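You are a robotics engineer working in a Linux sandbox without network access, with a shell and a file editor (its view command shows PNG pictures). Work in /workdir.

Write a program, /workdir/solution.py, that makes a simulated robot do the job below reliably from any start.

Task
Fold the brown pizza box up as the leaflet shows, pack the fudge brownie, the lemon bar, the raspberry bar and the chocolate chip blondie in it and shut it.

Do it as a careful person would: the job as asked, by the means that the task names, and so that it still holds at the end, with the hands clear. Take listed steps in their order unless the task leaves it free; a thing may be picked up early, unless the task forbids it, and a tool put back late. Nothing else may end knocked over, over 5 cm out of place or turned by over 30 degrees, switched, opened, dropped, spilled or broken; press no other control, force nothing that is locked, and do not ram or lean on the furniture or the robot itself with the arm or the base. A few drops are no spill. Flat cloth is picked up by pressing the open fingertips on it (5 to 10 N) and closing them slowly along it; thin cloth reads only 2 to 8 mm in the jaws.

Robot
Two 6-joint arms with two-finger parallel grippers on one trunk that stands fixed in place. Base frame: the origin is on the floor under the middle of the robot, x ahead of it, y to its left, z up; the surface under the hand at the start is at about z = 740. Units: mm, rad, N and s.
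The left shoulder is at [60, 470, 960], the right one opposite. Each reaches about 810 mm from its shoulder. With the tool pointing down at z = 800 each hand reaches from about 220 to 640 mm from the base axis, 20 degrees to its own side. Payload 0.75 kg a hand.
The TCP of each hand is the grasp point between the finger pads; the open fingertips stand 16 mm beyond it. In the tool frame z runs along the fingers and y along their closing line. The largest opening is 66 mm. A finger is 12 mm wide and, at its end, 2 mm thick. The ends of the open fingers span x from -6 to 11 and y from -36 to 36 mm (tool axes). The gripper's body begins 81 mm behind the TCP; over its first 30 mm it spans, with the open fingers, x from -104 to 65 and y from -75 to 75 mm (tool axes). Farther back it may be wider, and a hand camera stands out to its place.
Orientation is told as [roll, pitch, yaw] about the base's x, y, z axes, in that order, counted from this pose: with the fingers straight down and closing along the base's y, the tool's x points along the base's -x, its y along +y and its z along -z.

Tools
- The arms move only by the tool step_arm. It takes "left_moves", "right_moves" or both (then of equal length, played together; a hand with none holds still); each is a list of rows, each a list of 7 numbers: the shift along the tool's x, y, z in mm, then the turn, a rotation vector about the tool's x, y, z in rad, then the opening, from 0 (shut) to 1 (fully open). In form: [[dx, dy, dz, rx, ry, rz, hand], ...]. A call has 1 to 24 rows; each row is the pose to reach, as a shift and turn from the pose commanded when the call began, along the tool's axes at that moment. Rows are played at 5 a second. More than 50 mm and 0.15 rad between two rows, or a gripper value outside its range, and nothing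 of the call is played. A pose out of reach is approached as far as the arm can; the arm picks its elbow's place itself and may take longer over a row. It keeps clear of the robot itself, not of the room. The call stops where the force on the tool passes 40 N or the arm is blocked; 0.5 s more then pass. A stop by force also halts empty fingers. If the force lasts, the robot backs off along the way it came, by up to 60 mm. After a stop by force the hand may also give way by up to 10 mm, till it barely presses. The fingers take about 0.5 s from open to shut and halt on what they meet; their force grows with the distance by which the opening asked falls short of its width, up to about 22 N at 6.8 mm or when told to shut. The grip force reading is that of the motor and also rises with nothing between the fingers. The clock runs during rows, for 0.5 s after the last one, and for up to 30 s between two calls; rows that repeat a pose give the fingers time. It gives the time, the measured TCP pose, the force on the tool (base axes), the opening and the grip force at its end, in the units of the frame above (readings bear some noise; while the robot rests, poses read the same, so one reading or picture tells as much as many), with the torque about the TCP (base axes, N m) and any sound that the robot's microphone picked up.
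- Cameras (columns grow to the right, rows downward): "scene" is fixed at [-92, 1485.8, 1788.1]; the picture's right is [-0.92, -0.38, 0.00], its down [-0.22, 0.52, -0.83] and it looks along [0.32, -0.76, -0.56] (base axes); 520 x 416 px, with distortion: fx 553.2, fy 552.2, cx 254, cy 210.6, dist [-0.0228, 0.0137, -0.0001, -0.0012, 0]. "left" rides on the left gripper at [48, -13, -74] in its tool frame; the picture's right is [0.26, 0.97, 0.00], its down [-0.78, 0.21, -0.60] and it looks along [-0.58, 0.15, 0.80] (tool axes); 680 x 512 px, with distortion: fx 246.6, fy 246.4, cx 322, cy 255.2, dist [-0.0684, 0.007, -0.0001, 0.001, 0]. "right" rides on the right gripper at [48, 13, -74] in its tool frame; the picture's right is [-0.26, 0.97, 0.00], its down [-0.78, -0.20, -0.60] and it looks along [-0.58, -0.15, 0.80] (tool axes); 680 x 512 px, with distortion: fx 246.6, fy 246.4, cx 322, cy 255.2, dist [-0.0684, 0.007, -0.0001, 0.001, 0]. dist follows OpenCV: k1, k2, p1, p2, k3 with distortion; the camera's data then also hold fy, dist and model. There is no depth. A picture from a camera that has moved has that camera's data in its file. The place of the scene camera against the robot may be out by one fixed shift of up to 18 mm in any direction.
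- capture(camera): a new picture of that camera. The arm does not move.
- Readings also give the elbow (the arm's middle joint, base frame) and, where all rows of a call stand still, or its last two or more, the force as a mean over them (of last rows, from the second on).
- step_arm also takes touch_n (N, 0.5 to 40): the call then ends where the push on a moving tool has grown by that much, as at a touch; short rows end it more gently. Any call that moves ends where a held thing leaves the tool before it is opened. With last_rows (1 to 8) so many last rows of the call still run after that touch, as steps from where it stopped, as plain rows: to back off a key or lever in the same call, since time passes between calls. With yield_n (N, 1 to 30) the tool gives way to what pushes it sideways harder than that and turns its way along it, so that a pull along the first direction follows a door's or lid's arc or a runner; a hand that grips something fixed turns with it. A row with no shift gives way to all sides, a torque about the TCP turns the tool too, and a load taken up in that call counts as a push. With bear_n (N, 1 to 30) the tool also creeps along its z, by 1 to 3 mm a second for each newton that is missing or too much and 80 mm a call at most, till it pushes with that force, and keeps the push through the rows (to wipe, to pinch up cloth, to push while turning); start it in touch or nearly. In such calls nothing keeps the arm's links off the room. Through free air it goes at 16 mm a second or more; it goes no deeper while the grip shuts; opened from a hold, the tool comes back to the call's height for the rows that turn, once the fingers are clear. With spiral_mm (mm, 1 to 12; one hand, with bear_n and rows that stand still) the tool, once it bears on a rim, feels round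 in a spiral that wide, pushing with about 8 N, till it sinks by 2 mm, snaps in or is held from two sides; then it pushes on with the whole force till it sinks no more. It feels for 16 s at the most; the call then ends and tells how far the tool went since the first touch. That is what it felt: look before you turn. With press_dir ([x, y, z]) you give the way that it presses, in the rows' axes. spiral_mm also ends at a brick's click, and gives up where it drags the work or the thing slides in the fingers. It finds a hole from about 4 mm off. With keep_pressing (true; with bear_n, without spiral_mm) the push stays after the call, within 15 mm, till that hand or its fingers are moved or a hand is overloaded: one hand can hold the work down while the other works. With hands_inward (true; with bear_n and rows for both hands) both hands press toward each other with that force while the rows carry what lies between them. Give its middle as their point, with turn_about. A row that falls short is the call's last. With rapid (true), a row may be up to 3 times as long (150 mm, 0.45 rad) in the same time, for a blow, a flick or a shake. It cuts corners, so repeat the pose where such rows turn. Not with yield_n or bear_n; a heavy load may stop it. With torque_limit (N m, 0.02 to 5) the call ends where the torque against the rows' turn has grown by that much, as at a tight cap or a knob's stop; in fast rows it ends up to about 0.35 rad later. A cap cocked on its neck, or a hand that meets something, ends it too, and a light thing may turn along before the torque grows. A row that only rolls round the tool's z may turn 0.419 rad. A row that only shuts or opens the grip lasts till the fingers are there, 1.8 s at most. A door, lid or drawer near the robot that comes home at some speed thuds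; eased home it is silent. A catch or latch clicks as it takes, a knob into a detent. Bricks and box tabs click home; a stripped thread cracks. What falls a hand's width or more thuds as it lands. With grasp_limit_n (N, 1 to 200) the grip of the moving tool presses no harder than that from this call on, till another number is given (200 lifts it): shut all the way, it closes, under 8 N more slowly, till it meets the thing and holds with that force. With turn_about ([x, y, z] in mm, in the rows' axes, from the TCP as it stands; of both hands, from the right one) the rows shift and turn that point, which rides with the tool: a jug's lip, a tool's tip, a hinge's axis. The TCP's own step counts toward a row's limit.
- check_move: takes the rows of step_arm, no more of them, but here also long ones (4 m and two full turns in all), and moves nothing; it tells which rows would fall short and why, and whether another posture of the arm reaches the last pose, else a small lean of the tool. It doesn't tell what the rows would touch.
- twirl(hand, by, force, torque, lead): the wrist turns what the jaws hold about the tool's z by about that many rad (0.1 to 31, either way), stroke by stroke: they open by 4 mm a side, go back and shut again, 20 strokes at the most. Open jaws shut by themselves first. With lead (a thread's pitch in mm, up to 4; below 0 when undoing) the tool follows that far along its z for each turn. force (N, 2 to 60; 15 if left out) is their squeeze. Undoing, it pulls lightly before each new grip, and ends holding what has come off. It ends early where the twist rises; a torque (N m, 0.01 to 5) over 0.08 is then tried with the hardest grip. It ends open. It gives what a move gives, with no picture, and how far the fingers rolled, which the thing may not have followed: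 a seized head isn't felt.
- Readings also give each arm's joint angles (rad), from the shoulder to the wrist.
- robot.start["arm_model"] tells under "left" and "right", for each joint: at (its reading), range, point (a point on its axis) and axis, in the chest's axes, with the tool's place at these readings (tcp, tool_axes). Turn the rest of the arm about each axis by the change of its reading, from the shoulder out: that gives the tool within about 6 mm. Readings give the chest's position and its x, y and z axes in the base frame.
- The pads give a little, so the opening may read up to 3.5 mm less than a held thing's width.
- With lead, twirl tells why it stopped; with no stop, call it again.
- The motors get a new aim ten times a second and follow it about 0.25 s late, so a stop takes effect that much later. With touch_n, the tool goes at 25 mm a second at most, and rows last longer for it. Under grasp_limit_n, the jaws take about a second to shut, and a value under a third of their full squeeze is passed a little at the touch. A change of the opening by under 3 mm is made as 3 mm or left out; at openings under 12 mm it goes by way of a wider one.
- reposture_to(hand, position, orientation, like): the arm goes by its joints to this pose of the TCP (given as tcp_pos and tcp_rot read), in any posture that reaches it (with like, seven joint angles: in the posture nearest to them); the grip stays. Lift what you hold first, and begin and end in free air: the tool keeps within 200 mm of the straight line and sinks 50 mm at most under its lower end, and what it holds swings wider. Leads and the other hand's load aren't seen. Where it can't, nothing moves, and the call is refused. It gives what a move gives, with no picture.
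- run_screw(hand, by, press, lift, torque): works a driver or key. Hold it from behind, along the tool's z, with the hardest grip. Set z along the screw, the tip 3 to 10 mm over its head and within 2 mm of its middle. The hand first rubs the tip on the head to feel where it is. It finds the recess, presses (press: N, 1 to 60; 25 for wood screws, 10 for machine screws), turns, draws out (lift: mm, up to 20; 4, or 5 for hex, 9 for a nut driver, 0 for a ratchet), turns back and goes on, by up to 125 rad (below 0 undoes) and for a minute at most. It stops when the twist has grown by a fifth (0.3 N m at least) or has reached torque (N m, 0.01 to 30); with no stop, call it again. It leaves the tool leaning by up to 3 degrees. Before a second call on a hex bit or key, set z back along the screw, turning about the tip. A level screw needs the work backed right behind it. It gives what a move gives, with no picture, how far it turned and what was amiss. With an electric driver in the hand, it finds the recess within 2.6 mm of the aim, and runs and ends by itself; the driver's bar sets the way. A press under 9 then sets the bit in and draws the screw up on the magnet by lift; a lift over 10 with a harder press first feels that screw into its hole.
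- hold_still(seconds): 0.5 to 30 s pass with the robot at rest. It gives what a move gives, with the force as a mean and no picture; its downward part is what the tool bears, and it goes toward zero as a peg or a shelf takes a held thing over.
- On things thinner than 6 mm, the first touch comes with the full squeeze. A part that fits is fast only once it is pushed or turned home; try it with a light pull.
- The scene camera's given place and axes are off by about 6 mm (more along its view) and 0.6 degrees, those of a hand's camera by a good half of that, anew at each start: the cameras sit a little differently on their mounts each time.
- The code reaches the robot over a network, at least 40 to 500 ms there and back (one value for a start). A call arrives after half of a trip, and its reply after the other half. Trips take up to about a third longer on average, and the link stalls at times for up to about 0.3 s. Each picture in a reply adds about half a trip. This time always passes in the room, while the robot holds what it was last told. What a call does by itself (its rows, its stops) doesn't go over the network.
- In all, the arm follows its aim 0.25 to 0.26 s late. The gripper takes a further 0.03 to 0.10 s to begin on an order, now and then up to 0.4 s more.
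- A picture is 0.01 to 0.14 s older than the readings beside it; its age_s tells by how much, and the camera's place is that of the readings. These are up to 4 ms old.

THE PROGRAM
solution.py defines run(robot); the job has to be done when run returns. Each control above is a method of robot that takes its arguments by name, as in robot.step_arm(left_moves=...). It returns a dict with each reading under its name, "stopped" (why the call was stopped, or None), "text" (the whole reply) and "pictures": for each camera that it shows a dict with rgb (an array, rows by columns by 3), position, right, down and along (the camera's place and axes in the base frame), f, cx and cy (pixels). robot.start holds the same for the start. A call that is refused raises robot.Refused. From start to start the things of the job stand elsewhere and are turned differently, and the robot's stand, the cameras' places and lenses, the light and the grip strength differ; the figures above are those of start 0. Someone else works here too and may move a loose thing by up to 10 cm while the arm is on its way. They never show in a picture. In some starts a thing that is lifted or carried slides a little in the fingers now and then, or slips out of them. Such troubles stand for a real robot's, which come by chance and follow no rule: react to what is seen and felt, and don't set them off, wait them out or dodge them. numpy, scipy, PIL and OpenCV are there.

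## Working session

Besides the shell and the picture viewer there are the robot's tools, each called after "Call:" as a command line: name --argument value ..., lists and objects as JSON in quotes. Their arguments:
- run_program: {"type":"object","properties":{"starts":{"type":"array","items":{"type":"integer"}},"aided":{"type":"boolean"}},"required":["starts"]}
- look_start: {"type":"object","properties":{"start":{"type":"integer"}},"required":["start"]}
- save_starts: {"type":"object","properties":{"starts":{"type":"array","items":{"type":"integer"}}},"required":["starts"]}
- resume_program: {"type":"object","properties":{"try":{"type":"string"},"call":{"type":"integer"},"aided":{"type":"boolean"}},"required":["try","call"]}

Start 0 reads:
time_s: 0.0
left_tcp_pos: [281.3, 70.0, 1057.9]
left_tcp_rot: [0.01, 0.005, -0.002]
left_contact_force: [0.2, 0.4, 0.2]
left_moment: [-0.03, -0.02, 0.02]
left_finger_gap: 66.0
left_grasp_force: 0.0
left_joint angles: [1.065, 0.363, 0.0, 1.08, 0.0, 1.71, 1.063]
left_elbow: [138.0, 327.9, 1218.8]
right_tcp_pos: [308.2, -174.6, 1076.0]
right_tcp_rot: [-0.007, 0.005, 0.0]
right_contact_force: [0.4, 0.1, -0.1]
right_moment: [-0.02, 0.06, 0.0]
right_finger_gap: 66.0
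right_grasp_force: 0.2
right_joint angles: [0.873, 0.098, 0.0, 1.396, 0.0, 1.658, 0.871]
right_elbow: [117.2, -401.9, 1252.8]
chest position: [0.2, 0.1, 959.9]
chest axes: [[1.0, 0.0, 0.0], [0.0, 1.0, 0.0], [0.0, 0.0, 1.0]]
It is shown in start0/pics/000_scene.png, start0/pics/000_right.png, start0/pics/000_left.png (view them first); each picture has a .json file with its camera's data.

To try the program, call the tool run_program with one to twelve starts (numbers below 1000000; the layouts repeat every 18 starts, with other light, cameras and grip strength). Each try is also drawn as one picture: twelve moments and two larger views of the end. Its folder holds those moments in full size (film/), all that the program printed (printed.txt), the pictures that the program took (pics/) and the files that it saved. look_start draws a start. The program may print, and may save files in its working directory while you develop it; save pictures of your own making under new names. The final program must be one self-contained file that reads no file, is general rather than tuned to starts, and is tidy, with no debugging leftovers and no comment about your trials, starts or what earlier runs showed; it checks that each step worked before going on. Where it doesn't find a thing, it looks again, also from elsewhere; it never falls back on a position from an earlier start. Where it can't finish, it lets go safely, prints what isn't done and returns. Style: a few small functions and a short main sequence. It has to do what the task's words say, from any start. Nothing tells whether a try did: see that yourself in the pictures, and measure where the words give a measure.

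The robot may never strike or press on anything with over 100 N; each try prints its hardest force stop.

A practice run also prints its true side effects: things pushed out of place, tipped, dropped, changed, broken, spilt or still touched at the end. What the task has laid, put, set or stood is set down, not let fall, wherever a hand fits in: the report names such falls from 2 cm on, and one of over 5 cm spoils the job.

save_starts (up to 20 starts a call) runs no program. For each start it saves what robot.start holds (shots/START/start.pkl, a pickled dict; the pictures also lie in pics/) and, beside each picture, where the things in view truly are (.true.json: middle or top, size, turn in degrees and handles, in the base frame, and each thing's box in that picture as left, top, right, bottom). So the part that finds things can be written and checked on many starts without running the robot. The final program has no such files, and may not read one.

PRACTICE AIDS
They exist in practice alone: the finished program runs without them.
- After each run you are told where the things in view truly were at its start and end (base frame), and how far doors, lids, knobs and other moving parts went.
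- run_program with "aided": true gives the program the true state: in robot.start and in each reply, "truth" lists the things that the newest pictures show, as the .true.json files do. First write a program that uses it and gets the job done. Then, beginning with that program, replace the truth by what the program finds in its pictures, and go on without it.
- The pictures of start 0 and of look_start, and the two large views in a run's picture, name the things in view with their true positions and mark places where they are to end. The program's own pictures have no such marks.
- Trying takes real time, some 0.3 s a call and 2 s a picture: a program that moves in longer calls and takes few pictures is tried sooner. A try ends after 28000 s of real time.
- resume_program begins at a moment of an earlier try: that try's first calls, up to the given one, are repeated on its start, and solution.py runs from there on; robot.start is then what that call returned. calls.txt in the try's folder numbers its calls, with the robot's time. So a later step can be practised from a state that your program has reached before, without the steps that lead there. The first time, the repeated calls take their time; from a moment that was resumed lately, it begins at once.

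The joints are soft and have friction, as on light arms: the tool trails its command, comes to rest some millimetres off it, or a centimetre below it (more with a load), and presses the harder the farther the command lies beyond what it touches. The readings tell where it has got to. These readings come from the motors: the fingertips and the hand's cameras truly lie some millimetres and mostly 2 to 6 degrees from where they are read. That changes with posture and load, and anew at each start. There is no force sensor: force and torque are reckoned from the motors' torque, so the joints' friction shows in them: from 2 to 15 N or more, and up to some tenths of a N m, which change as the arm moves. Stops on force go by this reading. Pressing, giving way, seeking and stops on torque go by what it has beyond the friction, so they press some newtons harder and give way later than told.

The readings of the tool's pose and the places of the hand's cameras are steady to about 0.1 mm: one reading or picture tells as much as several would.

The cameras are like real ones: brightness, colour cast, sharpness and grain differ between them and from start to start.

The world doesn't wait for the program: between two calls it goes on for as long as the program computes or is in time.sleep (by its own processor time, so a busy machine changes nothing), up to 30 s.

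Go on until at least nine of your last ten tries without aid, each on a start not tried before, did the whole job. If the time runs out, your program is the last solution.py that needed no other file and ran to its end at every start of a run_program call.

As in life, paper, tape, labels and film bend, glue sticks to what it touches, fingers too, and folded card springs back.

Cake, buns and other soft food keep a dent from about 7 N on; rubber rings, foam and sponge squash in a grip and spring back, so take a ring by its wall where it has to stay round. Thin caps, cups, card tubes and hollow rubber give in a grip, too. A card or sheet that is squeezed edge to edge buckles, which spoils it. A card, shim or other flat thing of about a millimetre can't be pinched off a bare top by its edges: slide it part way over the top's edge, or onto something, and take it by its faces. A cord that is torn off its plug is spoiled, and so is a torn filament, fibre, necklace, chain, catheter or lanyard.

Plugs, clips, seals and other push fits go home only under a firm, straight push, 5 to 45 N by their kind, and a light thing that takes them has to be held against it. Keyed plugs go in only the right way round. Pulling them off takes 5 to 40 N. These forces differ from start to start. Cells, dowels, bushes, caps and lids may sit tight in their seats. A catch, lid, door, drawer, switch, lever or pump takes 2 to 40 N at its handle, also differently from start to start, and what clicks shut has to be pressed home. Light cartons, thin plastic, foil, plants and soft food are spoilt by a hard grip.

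```bash
cd /workdir; ls -laR . | head -50; cat start0/pics/*.json; nproc; free -g; python3 -V
```

```text
.:
total 16
drwxr-xr-x  4 agent agent 4096 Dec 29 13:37 .
drwxr-xr-x 22 root  root  4096 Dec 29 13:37 ..
drwxr-xr-x  2 agent agent 4096 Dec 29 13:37 pics
drwxr-xr-x  3 agent agent 4096 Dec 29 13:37 start0

./pics:
total 8
drwxr-xr-x 2 agent agent 4096 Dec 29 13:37 .
drwxr-xr-x 4 agent agent 4096 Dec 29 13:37 ..

./start0:
total 12
drwxr-xr-x 3 agent agent 4096 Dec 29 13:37 .
drwxr-xr-x 4 agent agent 4096 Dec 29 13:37 ..
drwxr-xr-x 2 agent agent 4096 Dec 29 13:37 pics

./start0/pics:
total 1336
drwxr-xr-x 2 agent agent   4096 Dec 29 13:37 .
drwxr-xr-x 3 agent agent   4096 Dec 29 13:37 ..
-rw-r--r-- 1 agent agent    271 Jan  1  1970 000_left.json
-rw-r--r-- 1 agent agent 500747 Jan  1  1970 000_left.png
-rw-r--r-- 1 agent agent    272 Jan  1  1970 000_right.json
-rw-r--r-- 1 agent agent 480333 Jan  1  1970 000_right.png
-rw-r--r-- 1 agent agent    277 Jan  1  1970 000_scene.json
-rw-r--r-- 1 agent agent 359336 Jan  1  1970 000_scene.png
{"position": [233.2, 56.4, 1132.1], "right": [-0.2538, 0.9672, 0.011], "down": [0.7789, 0.1977, 0.5953], "along": [0.5736, 0.1596, -0.8034], "f": 246.6, "cx": 322.0, "cy": 255.2, "fy": 246.4, "dist": [-0.0684, 0.007, -0.0001, 0.001, 0], "model": "radial", "age_s": 0.117}{"position": [259.2, -160.6, 1150.8], "right": [0.2562, 0.9666, -0.0087], "down": [0.7782, -0.201, 0.595], "along": [0.5733, -0.1591, -0.8037], "f": 246.6, "cx": 322.0, "cy": 255.2, "fy": 246.4, "dist": [-0.0684, 0.007, -0.0001, 0.001, 0], "model": "radial", "age_s": 0.1}{"position": [-92.0, 1485.8, 1788.1], "right": [-0.9234, -0.3839, 0.0], "down": [-0.2164, 0.5204, -0.8261], "along": [0.3172, -0.7628, -0.5636], "f": 553.2, "cx": 254.0, "cy": 210.6, "fy": 552.2, "dist":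 [-0.0228, 0.0137, -0.0001, -0.0012, 0], "model": "radial", "age_s": 0.12}2
               total        used        free      shared  buff/cache   available
Mem:               3           0           3           0           0           3
Swap:              0           0           0
Python 3.13.15
```

View /workdir/start0/pics/000_scene.png

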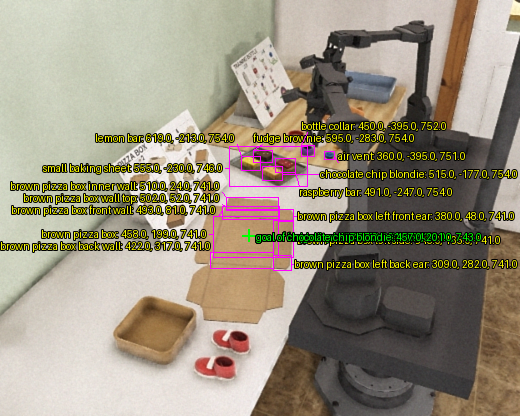

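View /workdir/start0/pics/000_left.png

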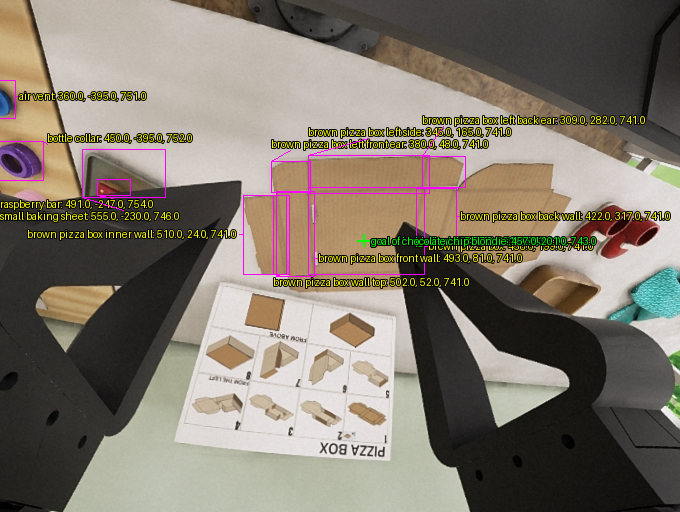

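View /workdir/start0/pics/000_right.png

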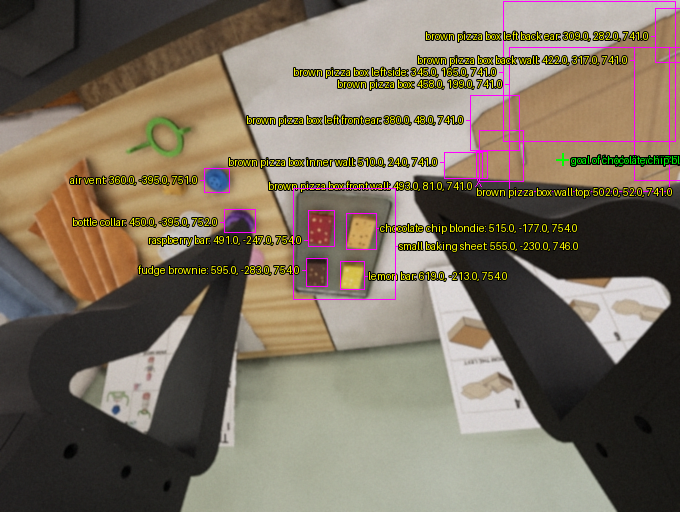

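Call:
save_starts --starts '[0,1,2,3,4,5,6,7,8,9,10,11,12,13,14,15,16,17]'

```text
shots/0: start.pkl, pics/000_scene.true.json, pics/000_right.true.json, pics/000_left.true.json
shots/1: start.pkl, pics/000_scene.true.json, pics/000_right.true.json, pics/000_left.true.json
shots/2: start.pkl, pics/000_scene.true.json, pics/000_right.true.json, pics/000_left.true.json
shots/3: start.pkl, pics/000_scene.true.json, pics/000_right.true.json, pics/000_left.true.json
shots/4: start.pkl, pics/000_scene.true.json, pics/000_right.true.json, pics/000_left.true.json
shots/5: start.pkl, pics/000_scene.true.json, pics/000_right.true.json, pics/000_left.true.json
shots/6: start.pkl, pics/000_scene.true.json, pics/000_right.true.json, pics/000_left.true.json
shots/7: start.pkl, pics/000_scene.true.json, pics/000_right.true.json, pics/000_left.true.json
shots/8: start.pkl, pics/000_scene.true.json, pics/000_right.true.json, pics/000_left.true.json
shots/9: start.pkl, pics/000_scene.true.json, pics/000_right.true.json, pics/000_left.true.json
shots/10: start.pkl, pics/000_scene.true.json, pics/000_right.true.json, pics/000_left.true.json
shots/11: start.pkl, pics/000_scene.true.json, pics/000_right.true.json, pics/000_left.true.json
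shots/12: start.pkl, pics/000_scene.true.json, pics/000_right.true.json, pics/000_left.true.json
shots/13: start.pkl, pics/000_scene.true.json, pics/000_right.true.json, pics/000_left.true.json
shots/14: start.pkl, pics/000_scene.true.json, pics/000_right.true.json, pics/000_left.true.json
shots/15: start.pkl, pics/000_scene.true.json, pics/000_right.true.json, pics/000_left.true.json
shots/16: start.pkl, pics/000_scene.true.json, pics/000_right.true.json, pics/000_left.true.json
shots/17: start.pkl, pics/000_scene.true.json, pics/000_right.true.json, pics/000_left.true.json
```

```bash
cd /workdir; ls -R shots/0; python3 -c "
import pickle,pprint
s=pickle.load(open('shots/0/start.pkl','rb'))
for k,v in s.items():
    if k=='pictures':
        for c,p in v.items(): print(c,{a:(b if a!='rgb' else b.shape) for a,b in p.items()})
    else:
        print(k); pprint.pprint(v,width=200)
"; cat shots/0/pics/000_scene.true.json; echo; cat shots/0/pics/000_left.true.json; pip list 2>/dev/null
```

```text
shots/0:
pics
start.pkl

shots/0/pics:
000_left.json
000_left.png
000_left.true.json
000_right.json
000_right.png
000_right.true.json
000_scene.json
000_scene.png
000_scene.true.json
stopped
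None
text
('time_s: 0.0\n'
 'left_tcp_pos: [281.3, 70.0, 1057.9]\n'
 'left_tcp_rot: [0.01, 0.005, -0.002]\n'
 'left_contact_force: [0.2, 0.4, 0.2]\n'
 'left_moment: [-0.03, -0.02, 0.02]\n'
 'left_finger_gap: 66.0\n'
 'left_grasp_force: 0.0\n'
 'left_joint angles: [1.065, 0.363, 0.0, 1.08, 0.0, 1.71, 1.063]\n'
 'left_elbow: [138.0, 327.9, 1218.8]\n'
 'right_tcp_pos: [308.2, -174.6, 1076.0]\n'
 'right_tcp_rot: [-0.007, 0.005, 0.0]\n'
 'right_contact_force: [0.4, 0.1, -0.1]\n'
 'right_moment: [-0.02, 0.06, 0.0]\n'
 'right_finger_gap: 66.0\n'
 'right_grasp_force: 0.2\n'
 'right_joint angles: [0.873, 0.098, 0.0, 1.396, 0.0, 1.658, 0.871]\n'
 'right_elbow: [117.2, -401.9, 1252.8]\n'
 'chest position: [0.2, 0.1, 959.9]\n'
 'chest axes: [[1.0, 0.0, 0.0], [0.0, 1.0, 0.0], [0.0, 0.0, 1.0]]')
time_s
0.0
left_tcp_pos
[281.3, 70.0, 1057.9]
left_tcp_rot
[0.01, 0.005, -0.002]
left_contact_force
[0.2, 0.4, 0.2]
left_moment
[-0.03, -0.02, 0.02]
left_finger_gap
66.0
left_grasp_force
0.0
left_joint angles
[1.065, 0.363, 0.0, 1.08, 0.0, 1.71, 1.063]
left_elbow
[138.0, 327.9, 1218.8]
right_tcp_pos
[308.2, -174.6, 1076.0]
right_tcp_rot
[-0.007, 0.005, 0.0]
right_contact_force
[0.4, 0.1, -0.1]
right_moment
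[-0.02, 0.06, 0.0]
right_finger_gap
66.0
right_grasp_force
0.2
right_joint angles
[0.873, 0.098, 0.0, 1.396, 0.0, 1.658, 0.871]
right_elbow
[117.2, -401.9, 1252.8]
chest position
[0.2, 0.1, 959.9]
chest axes
[[1.0, 0.0, 0.0], [0.0, 1.0, 0.0], [0.0, 0.0, 1.0]]
scene {'position': array([ -92. , 1485.8, 1788.1]), 'right': array([-0.9234, -0.3839,  0.    ]), 'down': array([-0.2164,  0.5204, -0.8261]), 'along': array([ 0.3172, -0.7628, -0.5636]), 'f': 553.2, 'cx': 254.0, 'cy': 210.6, 'fy': 552.2, 'dist': array([-0.0228,  0.0137, -0.0001, -0.0012,  0.    ]), 'model': 'radial', 'age_s': 0.12, 'rgb': (416, 520, 3)}
right {'position': array([ 259.2, -160.6, 1150.8]), 'right': array([ 0.2562,  0.9666, -0.0087]), 'down': array([ 0.7782, -0.201 ,  0.595 ]), 'along': array([ 0.5733, -0.1591, -0.8037]), 'f': 246.6, 'cx': 322.0, 'cy': 255.2, 'fy': 246.4, 'dist': array([-0.0684,  0.007 , -0.0001,  0.001 ,  0.    ]), 'model': 'radial', 'age_s': 0.1, 'rgb': (512, 680, 3)}
left {'position': array([ 233.2,   56.4, 1132.1]), 'right': array([-0.2538,  0.9672,  0.011 ]), 'down': array([0.7789, 0.1977, 0.5953]), 'along': array([ 0.5736,  0.1596, -0.8034]), 'f': 246.6, 'cx': 322.0, 'cy': 255.2, 'fy': 246.4, 'dist': array([-0.0684,  0.007 , -0.0001,  0.001 ,  0.    ]), 'model': 'radial', 'age_s': 0.117, 'rgb': (512, 680, 3)}
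arm_model
{'left': {'at': [1.06535, 0.36233, 0.0, 1.08106, 0.00035, 1.71112, 1.06308],
          'axis': [[0.0, 0.0, -1.0], [0.8749, 0.4843, 0.0], [0.0, 0.0, 0.0], [0.8749, 0.4843, 0.0], [-0.4803, 0.8678, -0.127], [0.8749, 0.4842, -0.0003], [0.0066, -0.0112, 0.9999]],
          'point': [[60.0, 470.0, -48.1], [60.0, 470.0, 0.0], [60.0, 470.0, 0.0], [138.5, 328.2, 259.4], [234.5, 154.7, 284.8], [282.6, 67.9, 297.5], [281.9, 69.1, 192.8]],
          'range': [[-3.05433, 3.05433], [-1.81514, 1.22173], [0.0, 0.0], [0.03491, 3.10669], [-3.05433, 3.05433], [-1.8326, 2.19911], [-3.05433, 3.05433]],
          'slides': [False, False, False, False, False, False, False],
          'tcp': [281.3, 70.1, 97.8],
          'tool_axes': [[-1.0, 0.0014, 0.0058], [0.0015, 0.9999, 0.0112], [-0.0058, 0.0112, -0.9999]]},
 'right': {'at': [0.87197, 0.09826, 0.0, 1.39557, 0.00052, 1.65736, 0.87057],
           'axis': [[0.0, 0.0, 1.0], [-0.7656, 0.6433, 0.0], [0.0, 0.0, 0.0], [-0.7656, 0.6433, 0.0], [0.6414, 0.7634, 0.0769], [-0.7657, 0.6433, 0.0005], [-0.0066, -0.007, -1.0]],
           'point': [[60.0, -470.0, -48.0], [60.0, -470.0, 0.0], [60.0, -470.0, 0.0], [117.1, -402.1, 292.7], [245.3, -249.4, 308.1], [309.5, -173.1, 315.8], [308.8, -173.8, 211.0]],
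           'range': [[-3.05433, 3.05433], [-1.81514, 1.22173], [0.0, 0.0], [0.03491, 3.10669], [-3.05433, 3.05433], [-1.8326, 2.19911], [-3.05433, 3.05433]],
           'slides': [False, False, False, False, False, False, False],
           'tcp': [308.2, -174.5, 116.0],
           'tool_axes': [[-1.0, -0.0006, 0.0058], [-0.0006, 1.0, -0.007], [-0.0058, -0.007, -1.0]]}}
{"time_s": 0.0, "things": [{"name": "brown pizza box", "centre": [458.0, 199.0, 741.0], "size": [183.0, 193.0, 3.0], "yaw": 17.0, "tilt": 0, "foot_top_z": [740.0, 743.0], "box": [213, 216, 278, 257]}, {"name": "fudge brownie", "centre": [595.0, -283.0, 754.0], "size": [42.0, 64.0, 20.0], "yaw": 74.0, "tilt": 0, "foot_top_z": [744.0, 764.0], "box": [253, 150, 272, 162]}, {"name": "brown pizza box inside", "top": [457.0, 201.0, 743.0], "size": [156.0, 156.0], "yaw": 17.0}, {"name": "lemon bar", "centre": [619.0, -213.0, 754.0], "size": [42.0, 64.0, 20.0], "yaw": 72.0, "tilt": 0, "foot_top_z": [744.0, 764.0], "box": [241, 156, 260, 170]}, {"name": "raspberry bar", "centre": [491.0, -247.0, 754.0], "size": [42.0, 64.0, 20.0], "yaw": 70.0, "tilt": 0, "foot_top_z": [744.0, 764.0], "box": [275, 158, 295, 172]}, {"name": "chocolate chip blondie", "centre": [515.0, -177.0, 754.0], "size": [42.0, 64.0, 20.0], "yaw": 68.0, "tilt": 0, "foot_top_z": [744.0, 764.0], "box": [262, 166, 282, 180]}, {"name": "brown pizza box left front ear", "centre": [380.0, 48.0, 741.0], "handles": [[397.0, 29.0, 741.0]], "moves": "turns", "axis": [-0.96, -0.29, 0.0], "pivot": [371.0, 76.0, 741.0], "now": -0.0, "shut_open": [90.0, 0.0], "box": [278, 209, 293, 221]}, {"name": "brown pizza box left side", "centre": [345.0, 165.0, 741.0], "moves": "turns", "axis": [-0.29, 0.96, 0.0], "pivot": [370.0, 173.0, 741.0], "now": 0.0, "shut_open":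 [90.0, 0.0], "box": [273, 220, 293, 257]}, {"name": "brown pizza box front wall", "centre": [493.0, 81.0, 741.0], "moves": "turns", "axis": [-0.96, -0.29, 0.0], "pivot": [486.0, 107.0, 741.0], "now": -0.0, "shut_open": [90.0, 0.0], "box": [222, 206, 279, 219]}, {"name": "brown pizza box left back ear", "centre": [309.0, 282.0, 741.0], "handles": [[313.0, 307.0, 741.0]], "moves": "turns", "axis": [0.96, 0.29, 0.0], "pivot": [317.0, 254.0, 741.0], "now": 0.0, "shut_open": [90.0, 0.0], "box": [273, 255, 291, 270]}, {"name": "brown pizza box wall top", "centre": [502.0, 52.0, 741.0], "moves": "turns", "axis": [-0.96, -0.29, 0.0], "pivot": [501.0, 56.0, 741.0], "now": -0.0, "shut_open": [90.0, 0.0], "box": [226, 206, 278, 210]}, {"name": "brown pizza box inner wall", "centre": [510.0, 24.0, 741.0], "handles": [[516.0, 7.0, 741.0]], "moves": "turns", "axis": [-0.96, -0.29, 0.0], "pivot": [503.0, 49.0, 741.0], "now": -0.0, "shut_open": [90.0, 0.0], "box": [226, 197, 278, 209]}, {"name": "air vent", "centre": [360.0, -395.0, 751.0], "size": [41.0, 41.0, 22.0], "yaw": -90.0, "tilt": 0, "foot_top_z": [740.0, 762.0], "box": [324, 151, 334, 159]}, {"name": "bottle collar", "centre": [450.0, -395.0, 752.0], "size": [54.0, 54.0, 24.0], "yaw": -90.0, "tilt": 0, "foot_top_z": [740.0, 764.0], "box": [301, 145, 314, 156]}, {"name": "small baking sheet", "centre": [555.0, -230.0, 746.0], "size": [170.0, 250.0, 12.0], "yaw": 71.0, "tilt": 0, "foot_top_z": [740.0, 752.0], "box": [229, 146, 307, 186]}, {"name": "brown pizza box back wall", "centre": [422.0, 317.0, 741.0], "moves": "turns", "axis": [0.96, 0.29, 0.0], "pivot": [430.0, 292.0, 741.0], "now": -0.0, "shut_open": [90.0, 0.0], "box": [210, 252, 273, 268]}]}
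{"time_s": 0.0, "things": [{"name": "brown pizza box", "centre": [458.0, 199.0, 741.0], "size": [183.0, 193.0, 3.0], "yaw": 17.0, "tilt": 0, "foot_top_z": [740.0, 743.0], "box": [308, 187, 424, 274]}, {"name": "fudge brownie", "centre": [595.0, -283.0, 754.0], "size": [42.0, 64.0, 20.0], "yaw": 74.0, "tilt": 0, "foot_top_z": [744.0, 764.0]}, {"name": "brown pizza box inside", "top": [457.0, 201.0, 743.0], "size": [156.0, 156.0], "yaw": 17.0}, {"name": "lemon bar", "centre": [619.0, -213.0, 754.0], "size": [42.0, 64.0, 20.0], "yaw": 72.0, "tilt": 0, "foot_top_z": [744.0, 764.0]}, {"name": "raspberry bar", "centre": [491.0, -247.0, 754.0], "size": [42.0, 64.0, 20.0], "yaw": 70.0, "tilt": 0, "foot_top_z": [744.0, 764.0], "box": [97, 179, 130, 195]}, {"name": "chocolate chip blondie", "centre": [515.0, -177.0, 754.0], "size": [42.0, 64.0, 20.0], "yaw": 68.0, "tilt": 0, "foot_top_z": [744.0, 764.0]}, {"name": "brown pizza box left front ear", "centre": [380.0, 48.0, 741.0], "handles": [[397.0, 29.0, 741.0]], "moves": "turns", "axis": [-0.96, -0.29, 0.0], "pivot": [371.0, 76.0, 741.0], "now": -0.0, "shut_open": [90.0, 0.0], "box": [271, 161, 310, 192]}, {"name": "brown pizza box left side", "centre": [345.0, 165.0, 741.0], "moves": "turns", "axis": [-0.29, 0.96, 0.0], "pivot": [370.0, 173.0, 741.0], "now": 0.0, "shut_open": [90.0, 0.0], "box": [308, 155, 429, 193]}, {"name": "brown pizza box front wall", "centre": [493.0, 81.0, 741.0], "moves": "turns", "axis": [-0.96, -0.29, 0.0], "pivot": [486.0, 107.0, 741.0], "now": -0.0, "shut_open": [90.0, 0.0], "box": [276, 191, 314, 276]}, {"name": "brown pizza box left back ear", "centre": [309.0, 282.0, 741.0], "handles": [[313.0, 307.0, 741.0]], "moves": "turns", "axis": [0.96, 0.29, 0.0], "pivot": [317.0, 254.0, 741.0], "now": 0.0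, "shut_open": [90.0, 0.0], "box": [422, 156, 465, 187]}, {"name": "brown pizza box wall top", "centre": [502.0, 52.0, 741.0], "moves": "turns", "axis": [-0.96, -0.29, 0.0], "pivot": [501.0, 56.0, 741.0], "now": -0.0, "shut_open": [90.0, 0.0], "box": [273, 195, 289, 274]}, {"name": "brown pizza box inner wall", "centre": [510.0, 24.0, 741.0], "handles": [[516.0, 7.0, 741.0]], "moves": "turns", "axis": [-0.96, -0.29, 0.0], "pivot": [503.0, 49.0, 741.0], "now": -0.0, "shut_open": [90.0, 0.0], "box": [243, 195, 286, 274]}, {"name": "air vent", "centre": [360.0, -395.0, 751.0], "size": [41.0, 41.0, 22.0], "yaw": -90.0, "tilt": 0, "foot_top_z": [740.0, 762.0], "box": [-25, 80, 15, 118]}, {"name": "bottle collar", "centre": [450.0, -395.0, 752.0], "size": [54.0, 54.0, 24.0], "yaw": -90.0, "tilt": 0, "foot_top_z": [740.0, 764.0], "box": [-5, 141, 43, 180]}, {"name": "small baking sheet", "centre": [555.0, -230.0, 746.0], "size": [170.0, 250.0, 12.0], "yaw": 71.0, "tilt": 0, "foot_top_z": [740.0, 752.0], "box": [82, 149, 165, 197]}, {"name": "brown pizza box back wall", "centre": [422.0, 317.0, 741.0], "moves": "turns", "axis": [0.96, 0.29, 0.0], "pivot": [430.0, 292.0, 741.0], "now": -0.0, "shut_open": [90.0, 0.0], "box": [416, 188, 456, 240]}]}
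```

```bash
cd /workdir; mkdir -p v; python3 -c "
from PIL import Image
im=Image.open('shots/0/pics/000_left.png'); im.resize((1360,1024),Image.LANCZOS).save('v/a.png')
im.crop((160,270,410,470)).rotate(180).resize((1250,1000),Image.LANCZOS).save('v/b.png')
ims=[Image.open(f'shots/{i}/pics/000_scene.png') for i in range(18)]
for k in range(2):
    W=Image.new('RGB',(520*3,416*3))
    for j in range(9): W.paste(ims[k*9+j],(520*(j%3),416*(j//3)))
    W.save(f'v/sc{k}.png')
"
python3 -c "
import json
for i in range(18):
    d={}
    for c in ['scene','left','right']:
        for t in json.load(open(f'/workdir/shots/{i}/pics/000_{c}.true.json'))['things']: d[t['name']]=t
    print(i)
    for n,t in d.items():
        if 'pivot' in t: continue
        print('   ',n,t.get('centre',t.get('top')),t.get('size'),t.get('yaw'))
"
```

```text
0
    brown pizza box [458.0, 199.0, 741.0] [183.0, 193.0, 3.0] 17.0
    fudge brownie [595.0, -283.0, 754.0] [42.0, 64.0, 20.0] 74.0
    brown pizza box inside [457.0, 201.0, 743.0] [156.0, 156.0] 17.0
    lemon bar [619.0, -213.0, 754.0] [42.0, 64.0, 20.0] 72.0
    raspberry bar [491.0, -247.0, 754.0] [42.0, 64.0, 20.0] 70.0
    chocolate chip blondie [515.0, -177.0, 754.0] [42.0, 64.0, 20.0] 68.0
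    air vent [360.0, -395.0, 751.0] [41.0, 41.0, 22.0] -90.0
    bottle collar [450.0, -395.0, 752.0] [54.0, 54.0, 24.0] -90.0
    small baking sheet [555.0, -230.0, 746.0] [170.0, 250.0, 12.0] 71.0
1
    brown pizza box [425.0, 276.0, 741.0] [183.0, 193.0, 3.0] -5.0
    fudge brownie [373.0, -20.0, 754.0] [42.0, 64.0, 20.0] -100.0
    brown pizza box inside [425.0, 277.0, 743.0] [156.0, 156.0] -5.0
    lemon bar [356.0, -93.0, 754.0] [42.0, 64.0, 20.0] -102.0
    raspberry bar [480.0, -45.0, 754.0] [42.0, 64.0, 20.0] -104.0
    chocolate chip blondie [463.0, -118.0, 754.0] [42.0, 64.0, 20.0] -106.0
    small baking sheet [418.0, -69.0, 746.0] [170.0, 250.0, 12.0] -103.0
    air vent [360.0, -295.0, 751.0] [41.0, 41.0, 22.0] -90.0
    bottle collar [450.0, -295.0, 752.0] [54.0, 54.0, 24.0] -90.0
2
    brown pizza box [360.0, 124.0, 741.0] [183.0, 193.0, 3.0] 1.0
    fudge brownie [529.0, -236.0, 754.0] [42.0, 64.0, 20.0] 96.0
    brown pizza box inside [360.0, 126.0, 743.0] [156.0, 156.0] 1.0
    lemon bar [525.0, -161.0, 754.0] [42.0, 64.0, 20.0] 94.0
    raspberry bar [419.0, -241.0, 754.0] [42.0, 64.0, 20.0] 92.0
    chocolate chip blondie [416.0, -166.0, 754.0] [42.0, 64.0, 20.0] 90.0
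    small baking sheet [472.0, -201.0, 746.0] [170.0, 250.0, 12.0] 93.0
3
    brown pizza box [510.0, 313.0, 741.0] [183.0, 193.0, 3.0] -3.0
    fudge brownie [438.0, -100.0, 754.0] [42.0, 64.0, 20.0] -56.0
    brown pizza box inside [510.0, 314.0, 743.0] [156.0, 156.0] -3.0
    lemon bar [477.0, -164.0, 754.0] [42.0, 64.0, 20.0] -58.0
    raspberry bar [532.0, -43.0, 754.0] [42.0, 64.0, 20.0] -60.0
    chocolate chip blondie [571.0, -107.0, 754.0] [42.0, 64.0, 20.0] -62.0
    small baking sheet [505.0, -103.0, 746.0] [170.0, 250.0, 12.0] -59.0
    air vent [460.0, -295.0, 751.0] [41.0, 41.0, 22.0] -90.0
    handle ring [375.0, -350.0, 757.0] [115.0, 60.0, 34.0] -90.0
    bottle nipple [450.0, -380.0, 758.0] [41.0, 41.0, 37.0] -90.0
4
    brown pizza box [355.0, 160.0, 741.0] [183.0, 193.0, 3.0] -21.0
    fudge brownie [498.0, -179.0, 754.0] [42.0, 64.0, 20.0] 107.0
    brown pizza box inside [356.0, 162.0, 743.0] [156.0, 156.0] -21.0
    lemon bar [480.0, -106.0, 754.0] [42.0, 64.0, 20.0] 105.0
    raspberry bar [391.0, -205.0, 754.0] [42.0, 64.0, 20.0] 103.0
    chocolate chip blondie [373.0, -132.0, 754.0] [42.0, 64.0, 20.0] 101.0
    small baking sheet [435.0, -156.0, 746.0] [170.0, 250.0, 12.0] 104.0
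5
    brown pizza box [328.0, 285.0, 741.0] [183.0, 193.0, 3.0] 12.0
    fudge brownie [584.0, -174.0, 754.0] [42.0, 64.0, 20.0] 98.0
    brown pizza box inside [327.0, 286.0, 743.0] [156.0, 156.0] 12.0
    lemon bar [578.0, -99.0, 754.0] [42.0, 64.0, 20.0] 96.0
    raspberry bar [475.0, -184.0, 754.0] [42.0, 64.0, 20.0] 94.0
    chocolate chip blondie [468.0, -109.0, 754.0] [42.0, 64.0, 20.0] 92.0
    air vent [360.0, -295.0, 751.0] [41.0, 41.0, 22.0] -90.0
    bottle collar [450.0, -295.0, 752.0] [54.0, 54.0, 24.0] -90.0
    small baking sheet [526.0, -141.0, 746.0] [170.0, 250.0, 12.0] 95.0
    travel cap [535.0, -310.0, 761.0] [53.0, 53.0, 43.0] -90.0
    training bottle [435.0, -390.0, 789.0] [64.0, 64.0, 98.0] -90.0
    bottle nipple [350.0, -380.0, 758.0] [41.0, 41.0, 37.0] -90.0
    handle ring [275.0, -350.0, 757.0] [115.0, 60.0, 34.0] -90.0
6
    brown pizza box [442.0, 93.0, 741.0] [183.0, 193.0, 3.0] -19.0
    fudge brownie [680.0, -244.0, 754.0] [42.0, 64.0, 20.0] 89.0
    brown pizza box inside [442.0, 94.0, 743.0] [156.0, 156.0] -19.0
    lemon bar [686.0, -169.0, 754.0] [42.0, 64.0, 20.0] 87.0
    raspberry bar [571.0, -236.0, 754.0] [42.0, 64.0, 20.0] 85.0
    chocolate chip blondie [576.0, -161.0, 754.0] [42.0, 64.0, 20.0] 83.0
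    air vent [410.0, -395.0, 751.0] [41.0, 41.0, 22.0] -90.0
7
    brown pizza box [458.0, 196.0, 741.0] [183.0, 193.0, 3.0] -18.0
    fudge brownie [457.0, -206.0, 754.0] [42.0, 64.0, 20.0] -48.0
    brown pizza box inside [459.0, 198.0, 743.0] [156.0, 156.0] -18.0
    lemon bar [504.0, -264.0, 754.0] [42.0, 64.0, 20.0] -50.0
    raspberry bar [543.0, -137.0, 754.0] [42.0, 64.0, 20.0] -52.0
    chocolate chip blondie [590.0, -195.0, 754.0] [42.0, 64.0, 20.0] -54.0
    small baking sheet [524.0, -201.0, 746.0] [170.0, 250.0, 12.0] -51.0
    air vent [460.0, -395.0, 751.0] [41.0, 41.0, 22.0] -90.0
    bottle collar [550.0, -395.0, 752.0] [54.0, 54.0, 24.0] -90.0
    handle ring [375.0, -450.0, 757.0] [115.0, 60.0, 34.0] -90.0
    bottle nipple [450.0, -480.0, 758.0] [41.0, 41.0, 37.0] -90.0
8
    brown pizza box [341.0, 155.0, 741.0] [183.0, 193.0, 3.0] 11.0
    fudge brownie [543.0, -276.0, 754.0] [42.0, 64.0, 20.0] 113.0
    brown pizza box inside [341.0, 157.0, 743.0] [156.0, 156.0] 11.0
    lemon bar [517.0, -205.0, 754.0] [42.0, 64.0, 20.0] 111.0
    raspberry bar [440.0, -314.0, 754.0] [42.0, 64.0, 20.0] 109.0
    chocolate chip blondie [414.0, -244.0, 754.0] [42.0, 64.0, 20.0] 107.0
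    small baking sheet [479.0, -260.0, 746.0] [170.0, 250.0, 12.0] 110.0
    bottle collar [450.0, -445.0, 752.0] [54.0, 54.0, 24.0] -90.0
    travel cap [535.0, -460.0, 761.0] [53.0, 53.0, 43.0] -90.0
    air vent [360.0, -445.0, 751.0] [41.0, 41.0, 22.0] -90.0
    training bottle [435.0, -540.0, 789.0] [64.0, 64.0, 98.0] -90.0
    bottle nipple [350.0, -530.0, 758.0] [41.0, 41.0, 37.0] -90.0
9
    brown pizza box [458.0, 213.0, 741.0] [183.0, 193.0, 3.0] 10.0
    fudge brownie [429.0, -55.0, 754.0] [42.0, 64.0, 20.0] -85.0
    brown pizza box inside [458.0, 215.0, 743.0] [156.0, 156.0] 10.0
    lemon bar [432.0, -130.0, 754.0] [42.0, 64.0, 20.0] -87.0
    raspberry bar [539.0, -51.0, 754.0] [42.0, 64.0, 20.0] -89.0
    chocolate chip blondie [542.0, -126.0, 754.0] [42.0, 64.0, 20.0] -91.0
    air vent [410.0, -295.0, 751.0] [41.0, 41.0, 22.0] -90.0
    small baking sheet [485.0, -90.0, 746.0] [170.0, 250.0, 12.0] -88.0
    bottle collar [500.0, -295.0, 752.0] [54.0, 54.0, 24.0] -90.0
    handle ring [325.0, -350.0, 757.0] [115.0, 60.0, 34.0] -90.0
    bottle nipple [400.0, -380.0, 758.0] [41.0, 41.0, 37.0] -90.0
    training bottle [485.0, -390.0, 789.0] [64.0, 64.0, 98.0] -90.0
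10
    brown pizza box [411.0, 228.0, 741.0] [183.0, 193.0, 3.0] -10.0
    fudge brownie [350.0, -124.0, 754.0] [42.0, 64.0, 20.0] -99.0
    brown pizza box inside [411.0, 229.0, 743.0] [156.0, 156.0] -10.0
    lemon bar [335.0, -197.0, 754.0] [42.0, 64.0, 20.0] -101.0
    raspberry bar [458.0, -146.0, 754.0] [42.0, 64.0, 20.0] -103.0
    chocolate chip blondie [442.0, -219.0, 754.0] [42.0, 64.0, 20.0] -105.0
    travel cap [535.0, -360.0, 761.0] [53.0, 53.0, 43.0] -90.0
    bottle collar [450.0, -345.0, 752.0] [54.0, 54.0, 24.0] -90.0
    training bottle [435.0, -440.0, 789.0] [64.0, 64.0, 98.0] -90.0
    air vent [360.0, -345.0, 751.0] [41.0, 41.0, 22.0] -90.0
    small baking sheet [396.0, -172.0, 746.0] [170.0, 250.0, 12.0] -102.0
    name band [535.0, -455.0, 749.0] [65.0, 65.0, 18.0] -90.0
    bottle nipple [350.0, -430.0, 758.0] [41.0, 41.0, 37.0] -90.0
    handle ring [275.0, -400.0, 757.0] [115.0, 60.0, 34.0] -90.0
11
    brown pizza box [395.0, 150.0, 741.0] [183.0, 193.0, 3.0] -17.0
    fudge brownie [446.0, -160.0, 754.0] [42.0, 64.0, 20.0] -78.0
    brown pizza box inside [395.0, 152.0, 743.0] [156.0, 156.0] -17.0
    lemon bar [458.0, -234.0, 754.0] [42.0, 64.0, 20.0] -80.0
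    raspberry bar [555.0, -143.0, 754.0] [42.0, 64.0, 20.0] -82.0
    chocolate chip blondie [567.0, -217.0, 754.0] [42.0, 64.0, 20.0] -84.0
    small baking sheet [507.0, -188.0, 746.0] [170.0, 250.0, 12.0] -81.0
12
    brown pizza box [507.0, 284.0, 741.0] [183.0, 193.0, 3.0] -3.0
    fudge brownie [387.0, -63.0, 754.0] [42.0, 64.0, 20.0] -112.0
    brown pizza box inside [507.0, 286.0, 743.0] [156.0, 156.0] -3.0
    lemon bar [355.0, -132.0, 754.0] [42.0, 64.0, 20.0] -114.0
    raspberry bar [486.0, -110.0, 754.0] [42.0, 64.0, 20.0] -116.0
    chocolate chip blondie [455.0, -178.0, 754.0] [42.0, 64.0, 20.0] -118.0
    small baking sheet [421.0, -121.0, 746.0] [170.0, 250.0, 12.0] -115.0
    air vent [410.0, -295.0, 751.0] [41.0, 41.0, 22.0] -90.0
    handle ring [325.0, -350.0, 757.0] [115.0, 60.0, 34.0] -90.0
13
    brown pizza box [359.0, 304.0, 741.0] [183.0, 193.0, 3.0] -27.0
    fudge brownie [519.0, 22.0, 754.0] [42.0, 64.0, 20.0] -165.0
    brown pizza box inside [360.0, 305.0, 743.0] [156.0, 156.0] -27.0
    lemon bar [446.0, 6.0, 754.0] [42.0, 64.0, 20.0] -167.0
    raspberry bar [543.0, -85.0, 754.0] [42.0, 64.0, 20.0] -169.0
    chocolate chip blondie [470.0, -102.0, 754.0] [42.0, 64.0, 20.0] -171.0
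14
    brown pizza box [396.0, 294.0, 741.0] [183.0, 193.0, 3.0] -14.0
    fudge brownie [370.0, -104.0, 754.0] [42.0, 64.0, 20.0] -6.0
    brown pizza box inside [397.0, 296.0, 743.0] [156.0, 156.0] -14.0
    lemon bar [445.0, -115.0, 754.0] [42.0, 64.0, 20.0] -8.0
    raspberry bar [387.0, 5.0, 754.0] [42.0, 64.0, 20.0] -10.0
    chocolate chip blondie [461.0, -6.0, 754.0] [42.0, 64.0, 20.0] -12.0
    small baking sheet [416.0, -55.0, 746.0] [170.0, 250.0, 12.0] -9.0
    air vent [360.0, -245.0, 751.0] [41.0, 41.0, 22.0] -90.0
    bottle collar [450.0, -245.0, 752.0] [54.0, 54.0, 24.0] -90.0
15
    brown pizza box [384.0, 136.0, 741.0] [183.0, 193.0, 3.0] 34.0
    fudge brownie [433.0, -167.0, 754.0] [42.0, 64.0, 20.0] 179.0
    brown pizza box inside [383.0, 138.0, 743.0] [156.0, 156.0] 34.0
    lemon bar [358.0, -162.0, 754.0] [42.0, 64.0, 20.0] 177.0
    raspberry bar [426.0, -276.0, 754.0] [42.0, 64.0, 20.0] 175.0
    chocolate chip blondie [351.0, -271.0, 754.0] [42.0, 64.0, 20.0] 173.0
    small baking sheet [392.0, -219.0, 746.0] [170.0, 250.0, 12.0] 176.0
    air vent [360.0, -445.0, 751.0] [41.0, 41.0, 22.0] -90.0
16
    brown pizza box [399.0, 158.0, 741.0] [183.0, 193.0, 3.0] 25.0
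    fudge brownie [376.0, -182.0, 754.0] [42.0, 64.0, 20.0] -81.0
    brown pizza box inside [399.0, 160.0, 743.0] [156.0, 156.0] 25.0
    lemon bar [383.0, -257.0, 754.0] [42.0, 64.0, 20.0] -83.0
    raspberry bar [485.0, -172.0, 754.0] [42.0, 64.0, 20.0] -85.0
    chocolate chip blondie [493.0, -246.0, 754.0] [42.0, 64.0, 20.0] -87.0
    small baking sheet [434.0, -214.0, 746.0] [170.0, 250.0, 12.0] -84.0
17
    brown pizza box [560.0, 300.0, 741.0] [183.0, 193.0, 3.0] -1.0
    fudge brownie [462.0, -44.0, 754.0] [42.0, 64.0, 20.0] -101.0
    brown pizza box inside [560.0, 302.0, 743.0] [156.0, 156.0] -1.0
    lemon bar [444.0, -117.0, 754.0] [42.0, 64.0, 20.0] -103.0
    raspberry bar [569.0, -70.0, 754.0] [42.0, 64.0, 20.0] -105.0
    chocolate chip blondie [551.0, -143.0, 754.0] [42.0, 64.0, 20.0] -107.0
```

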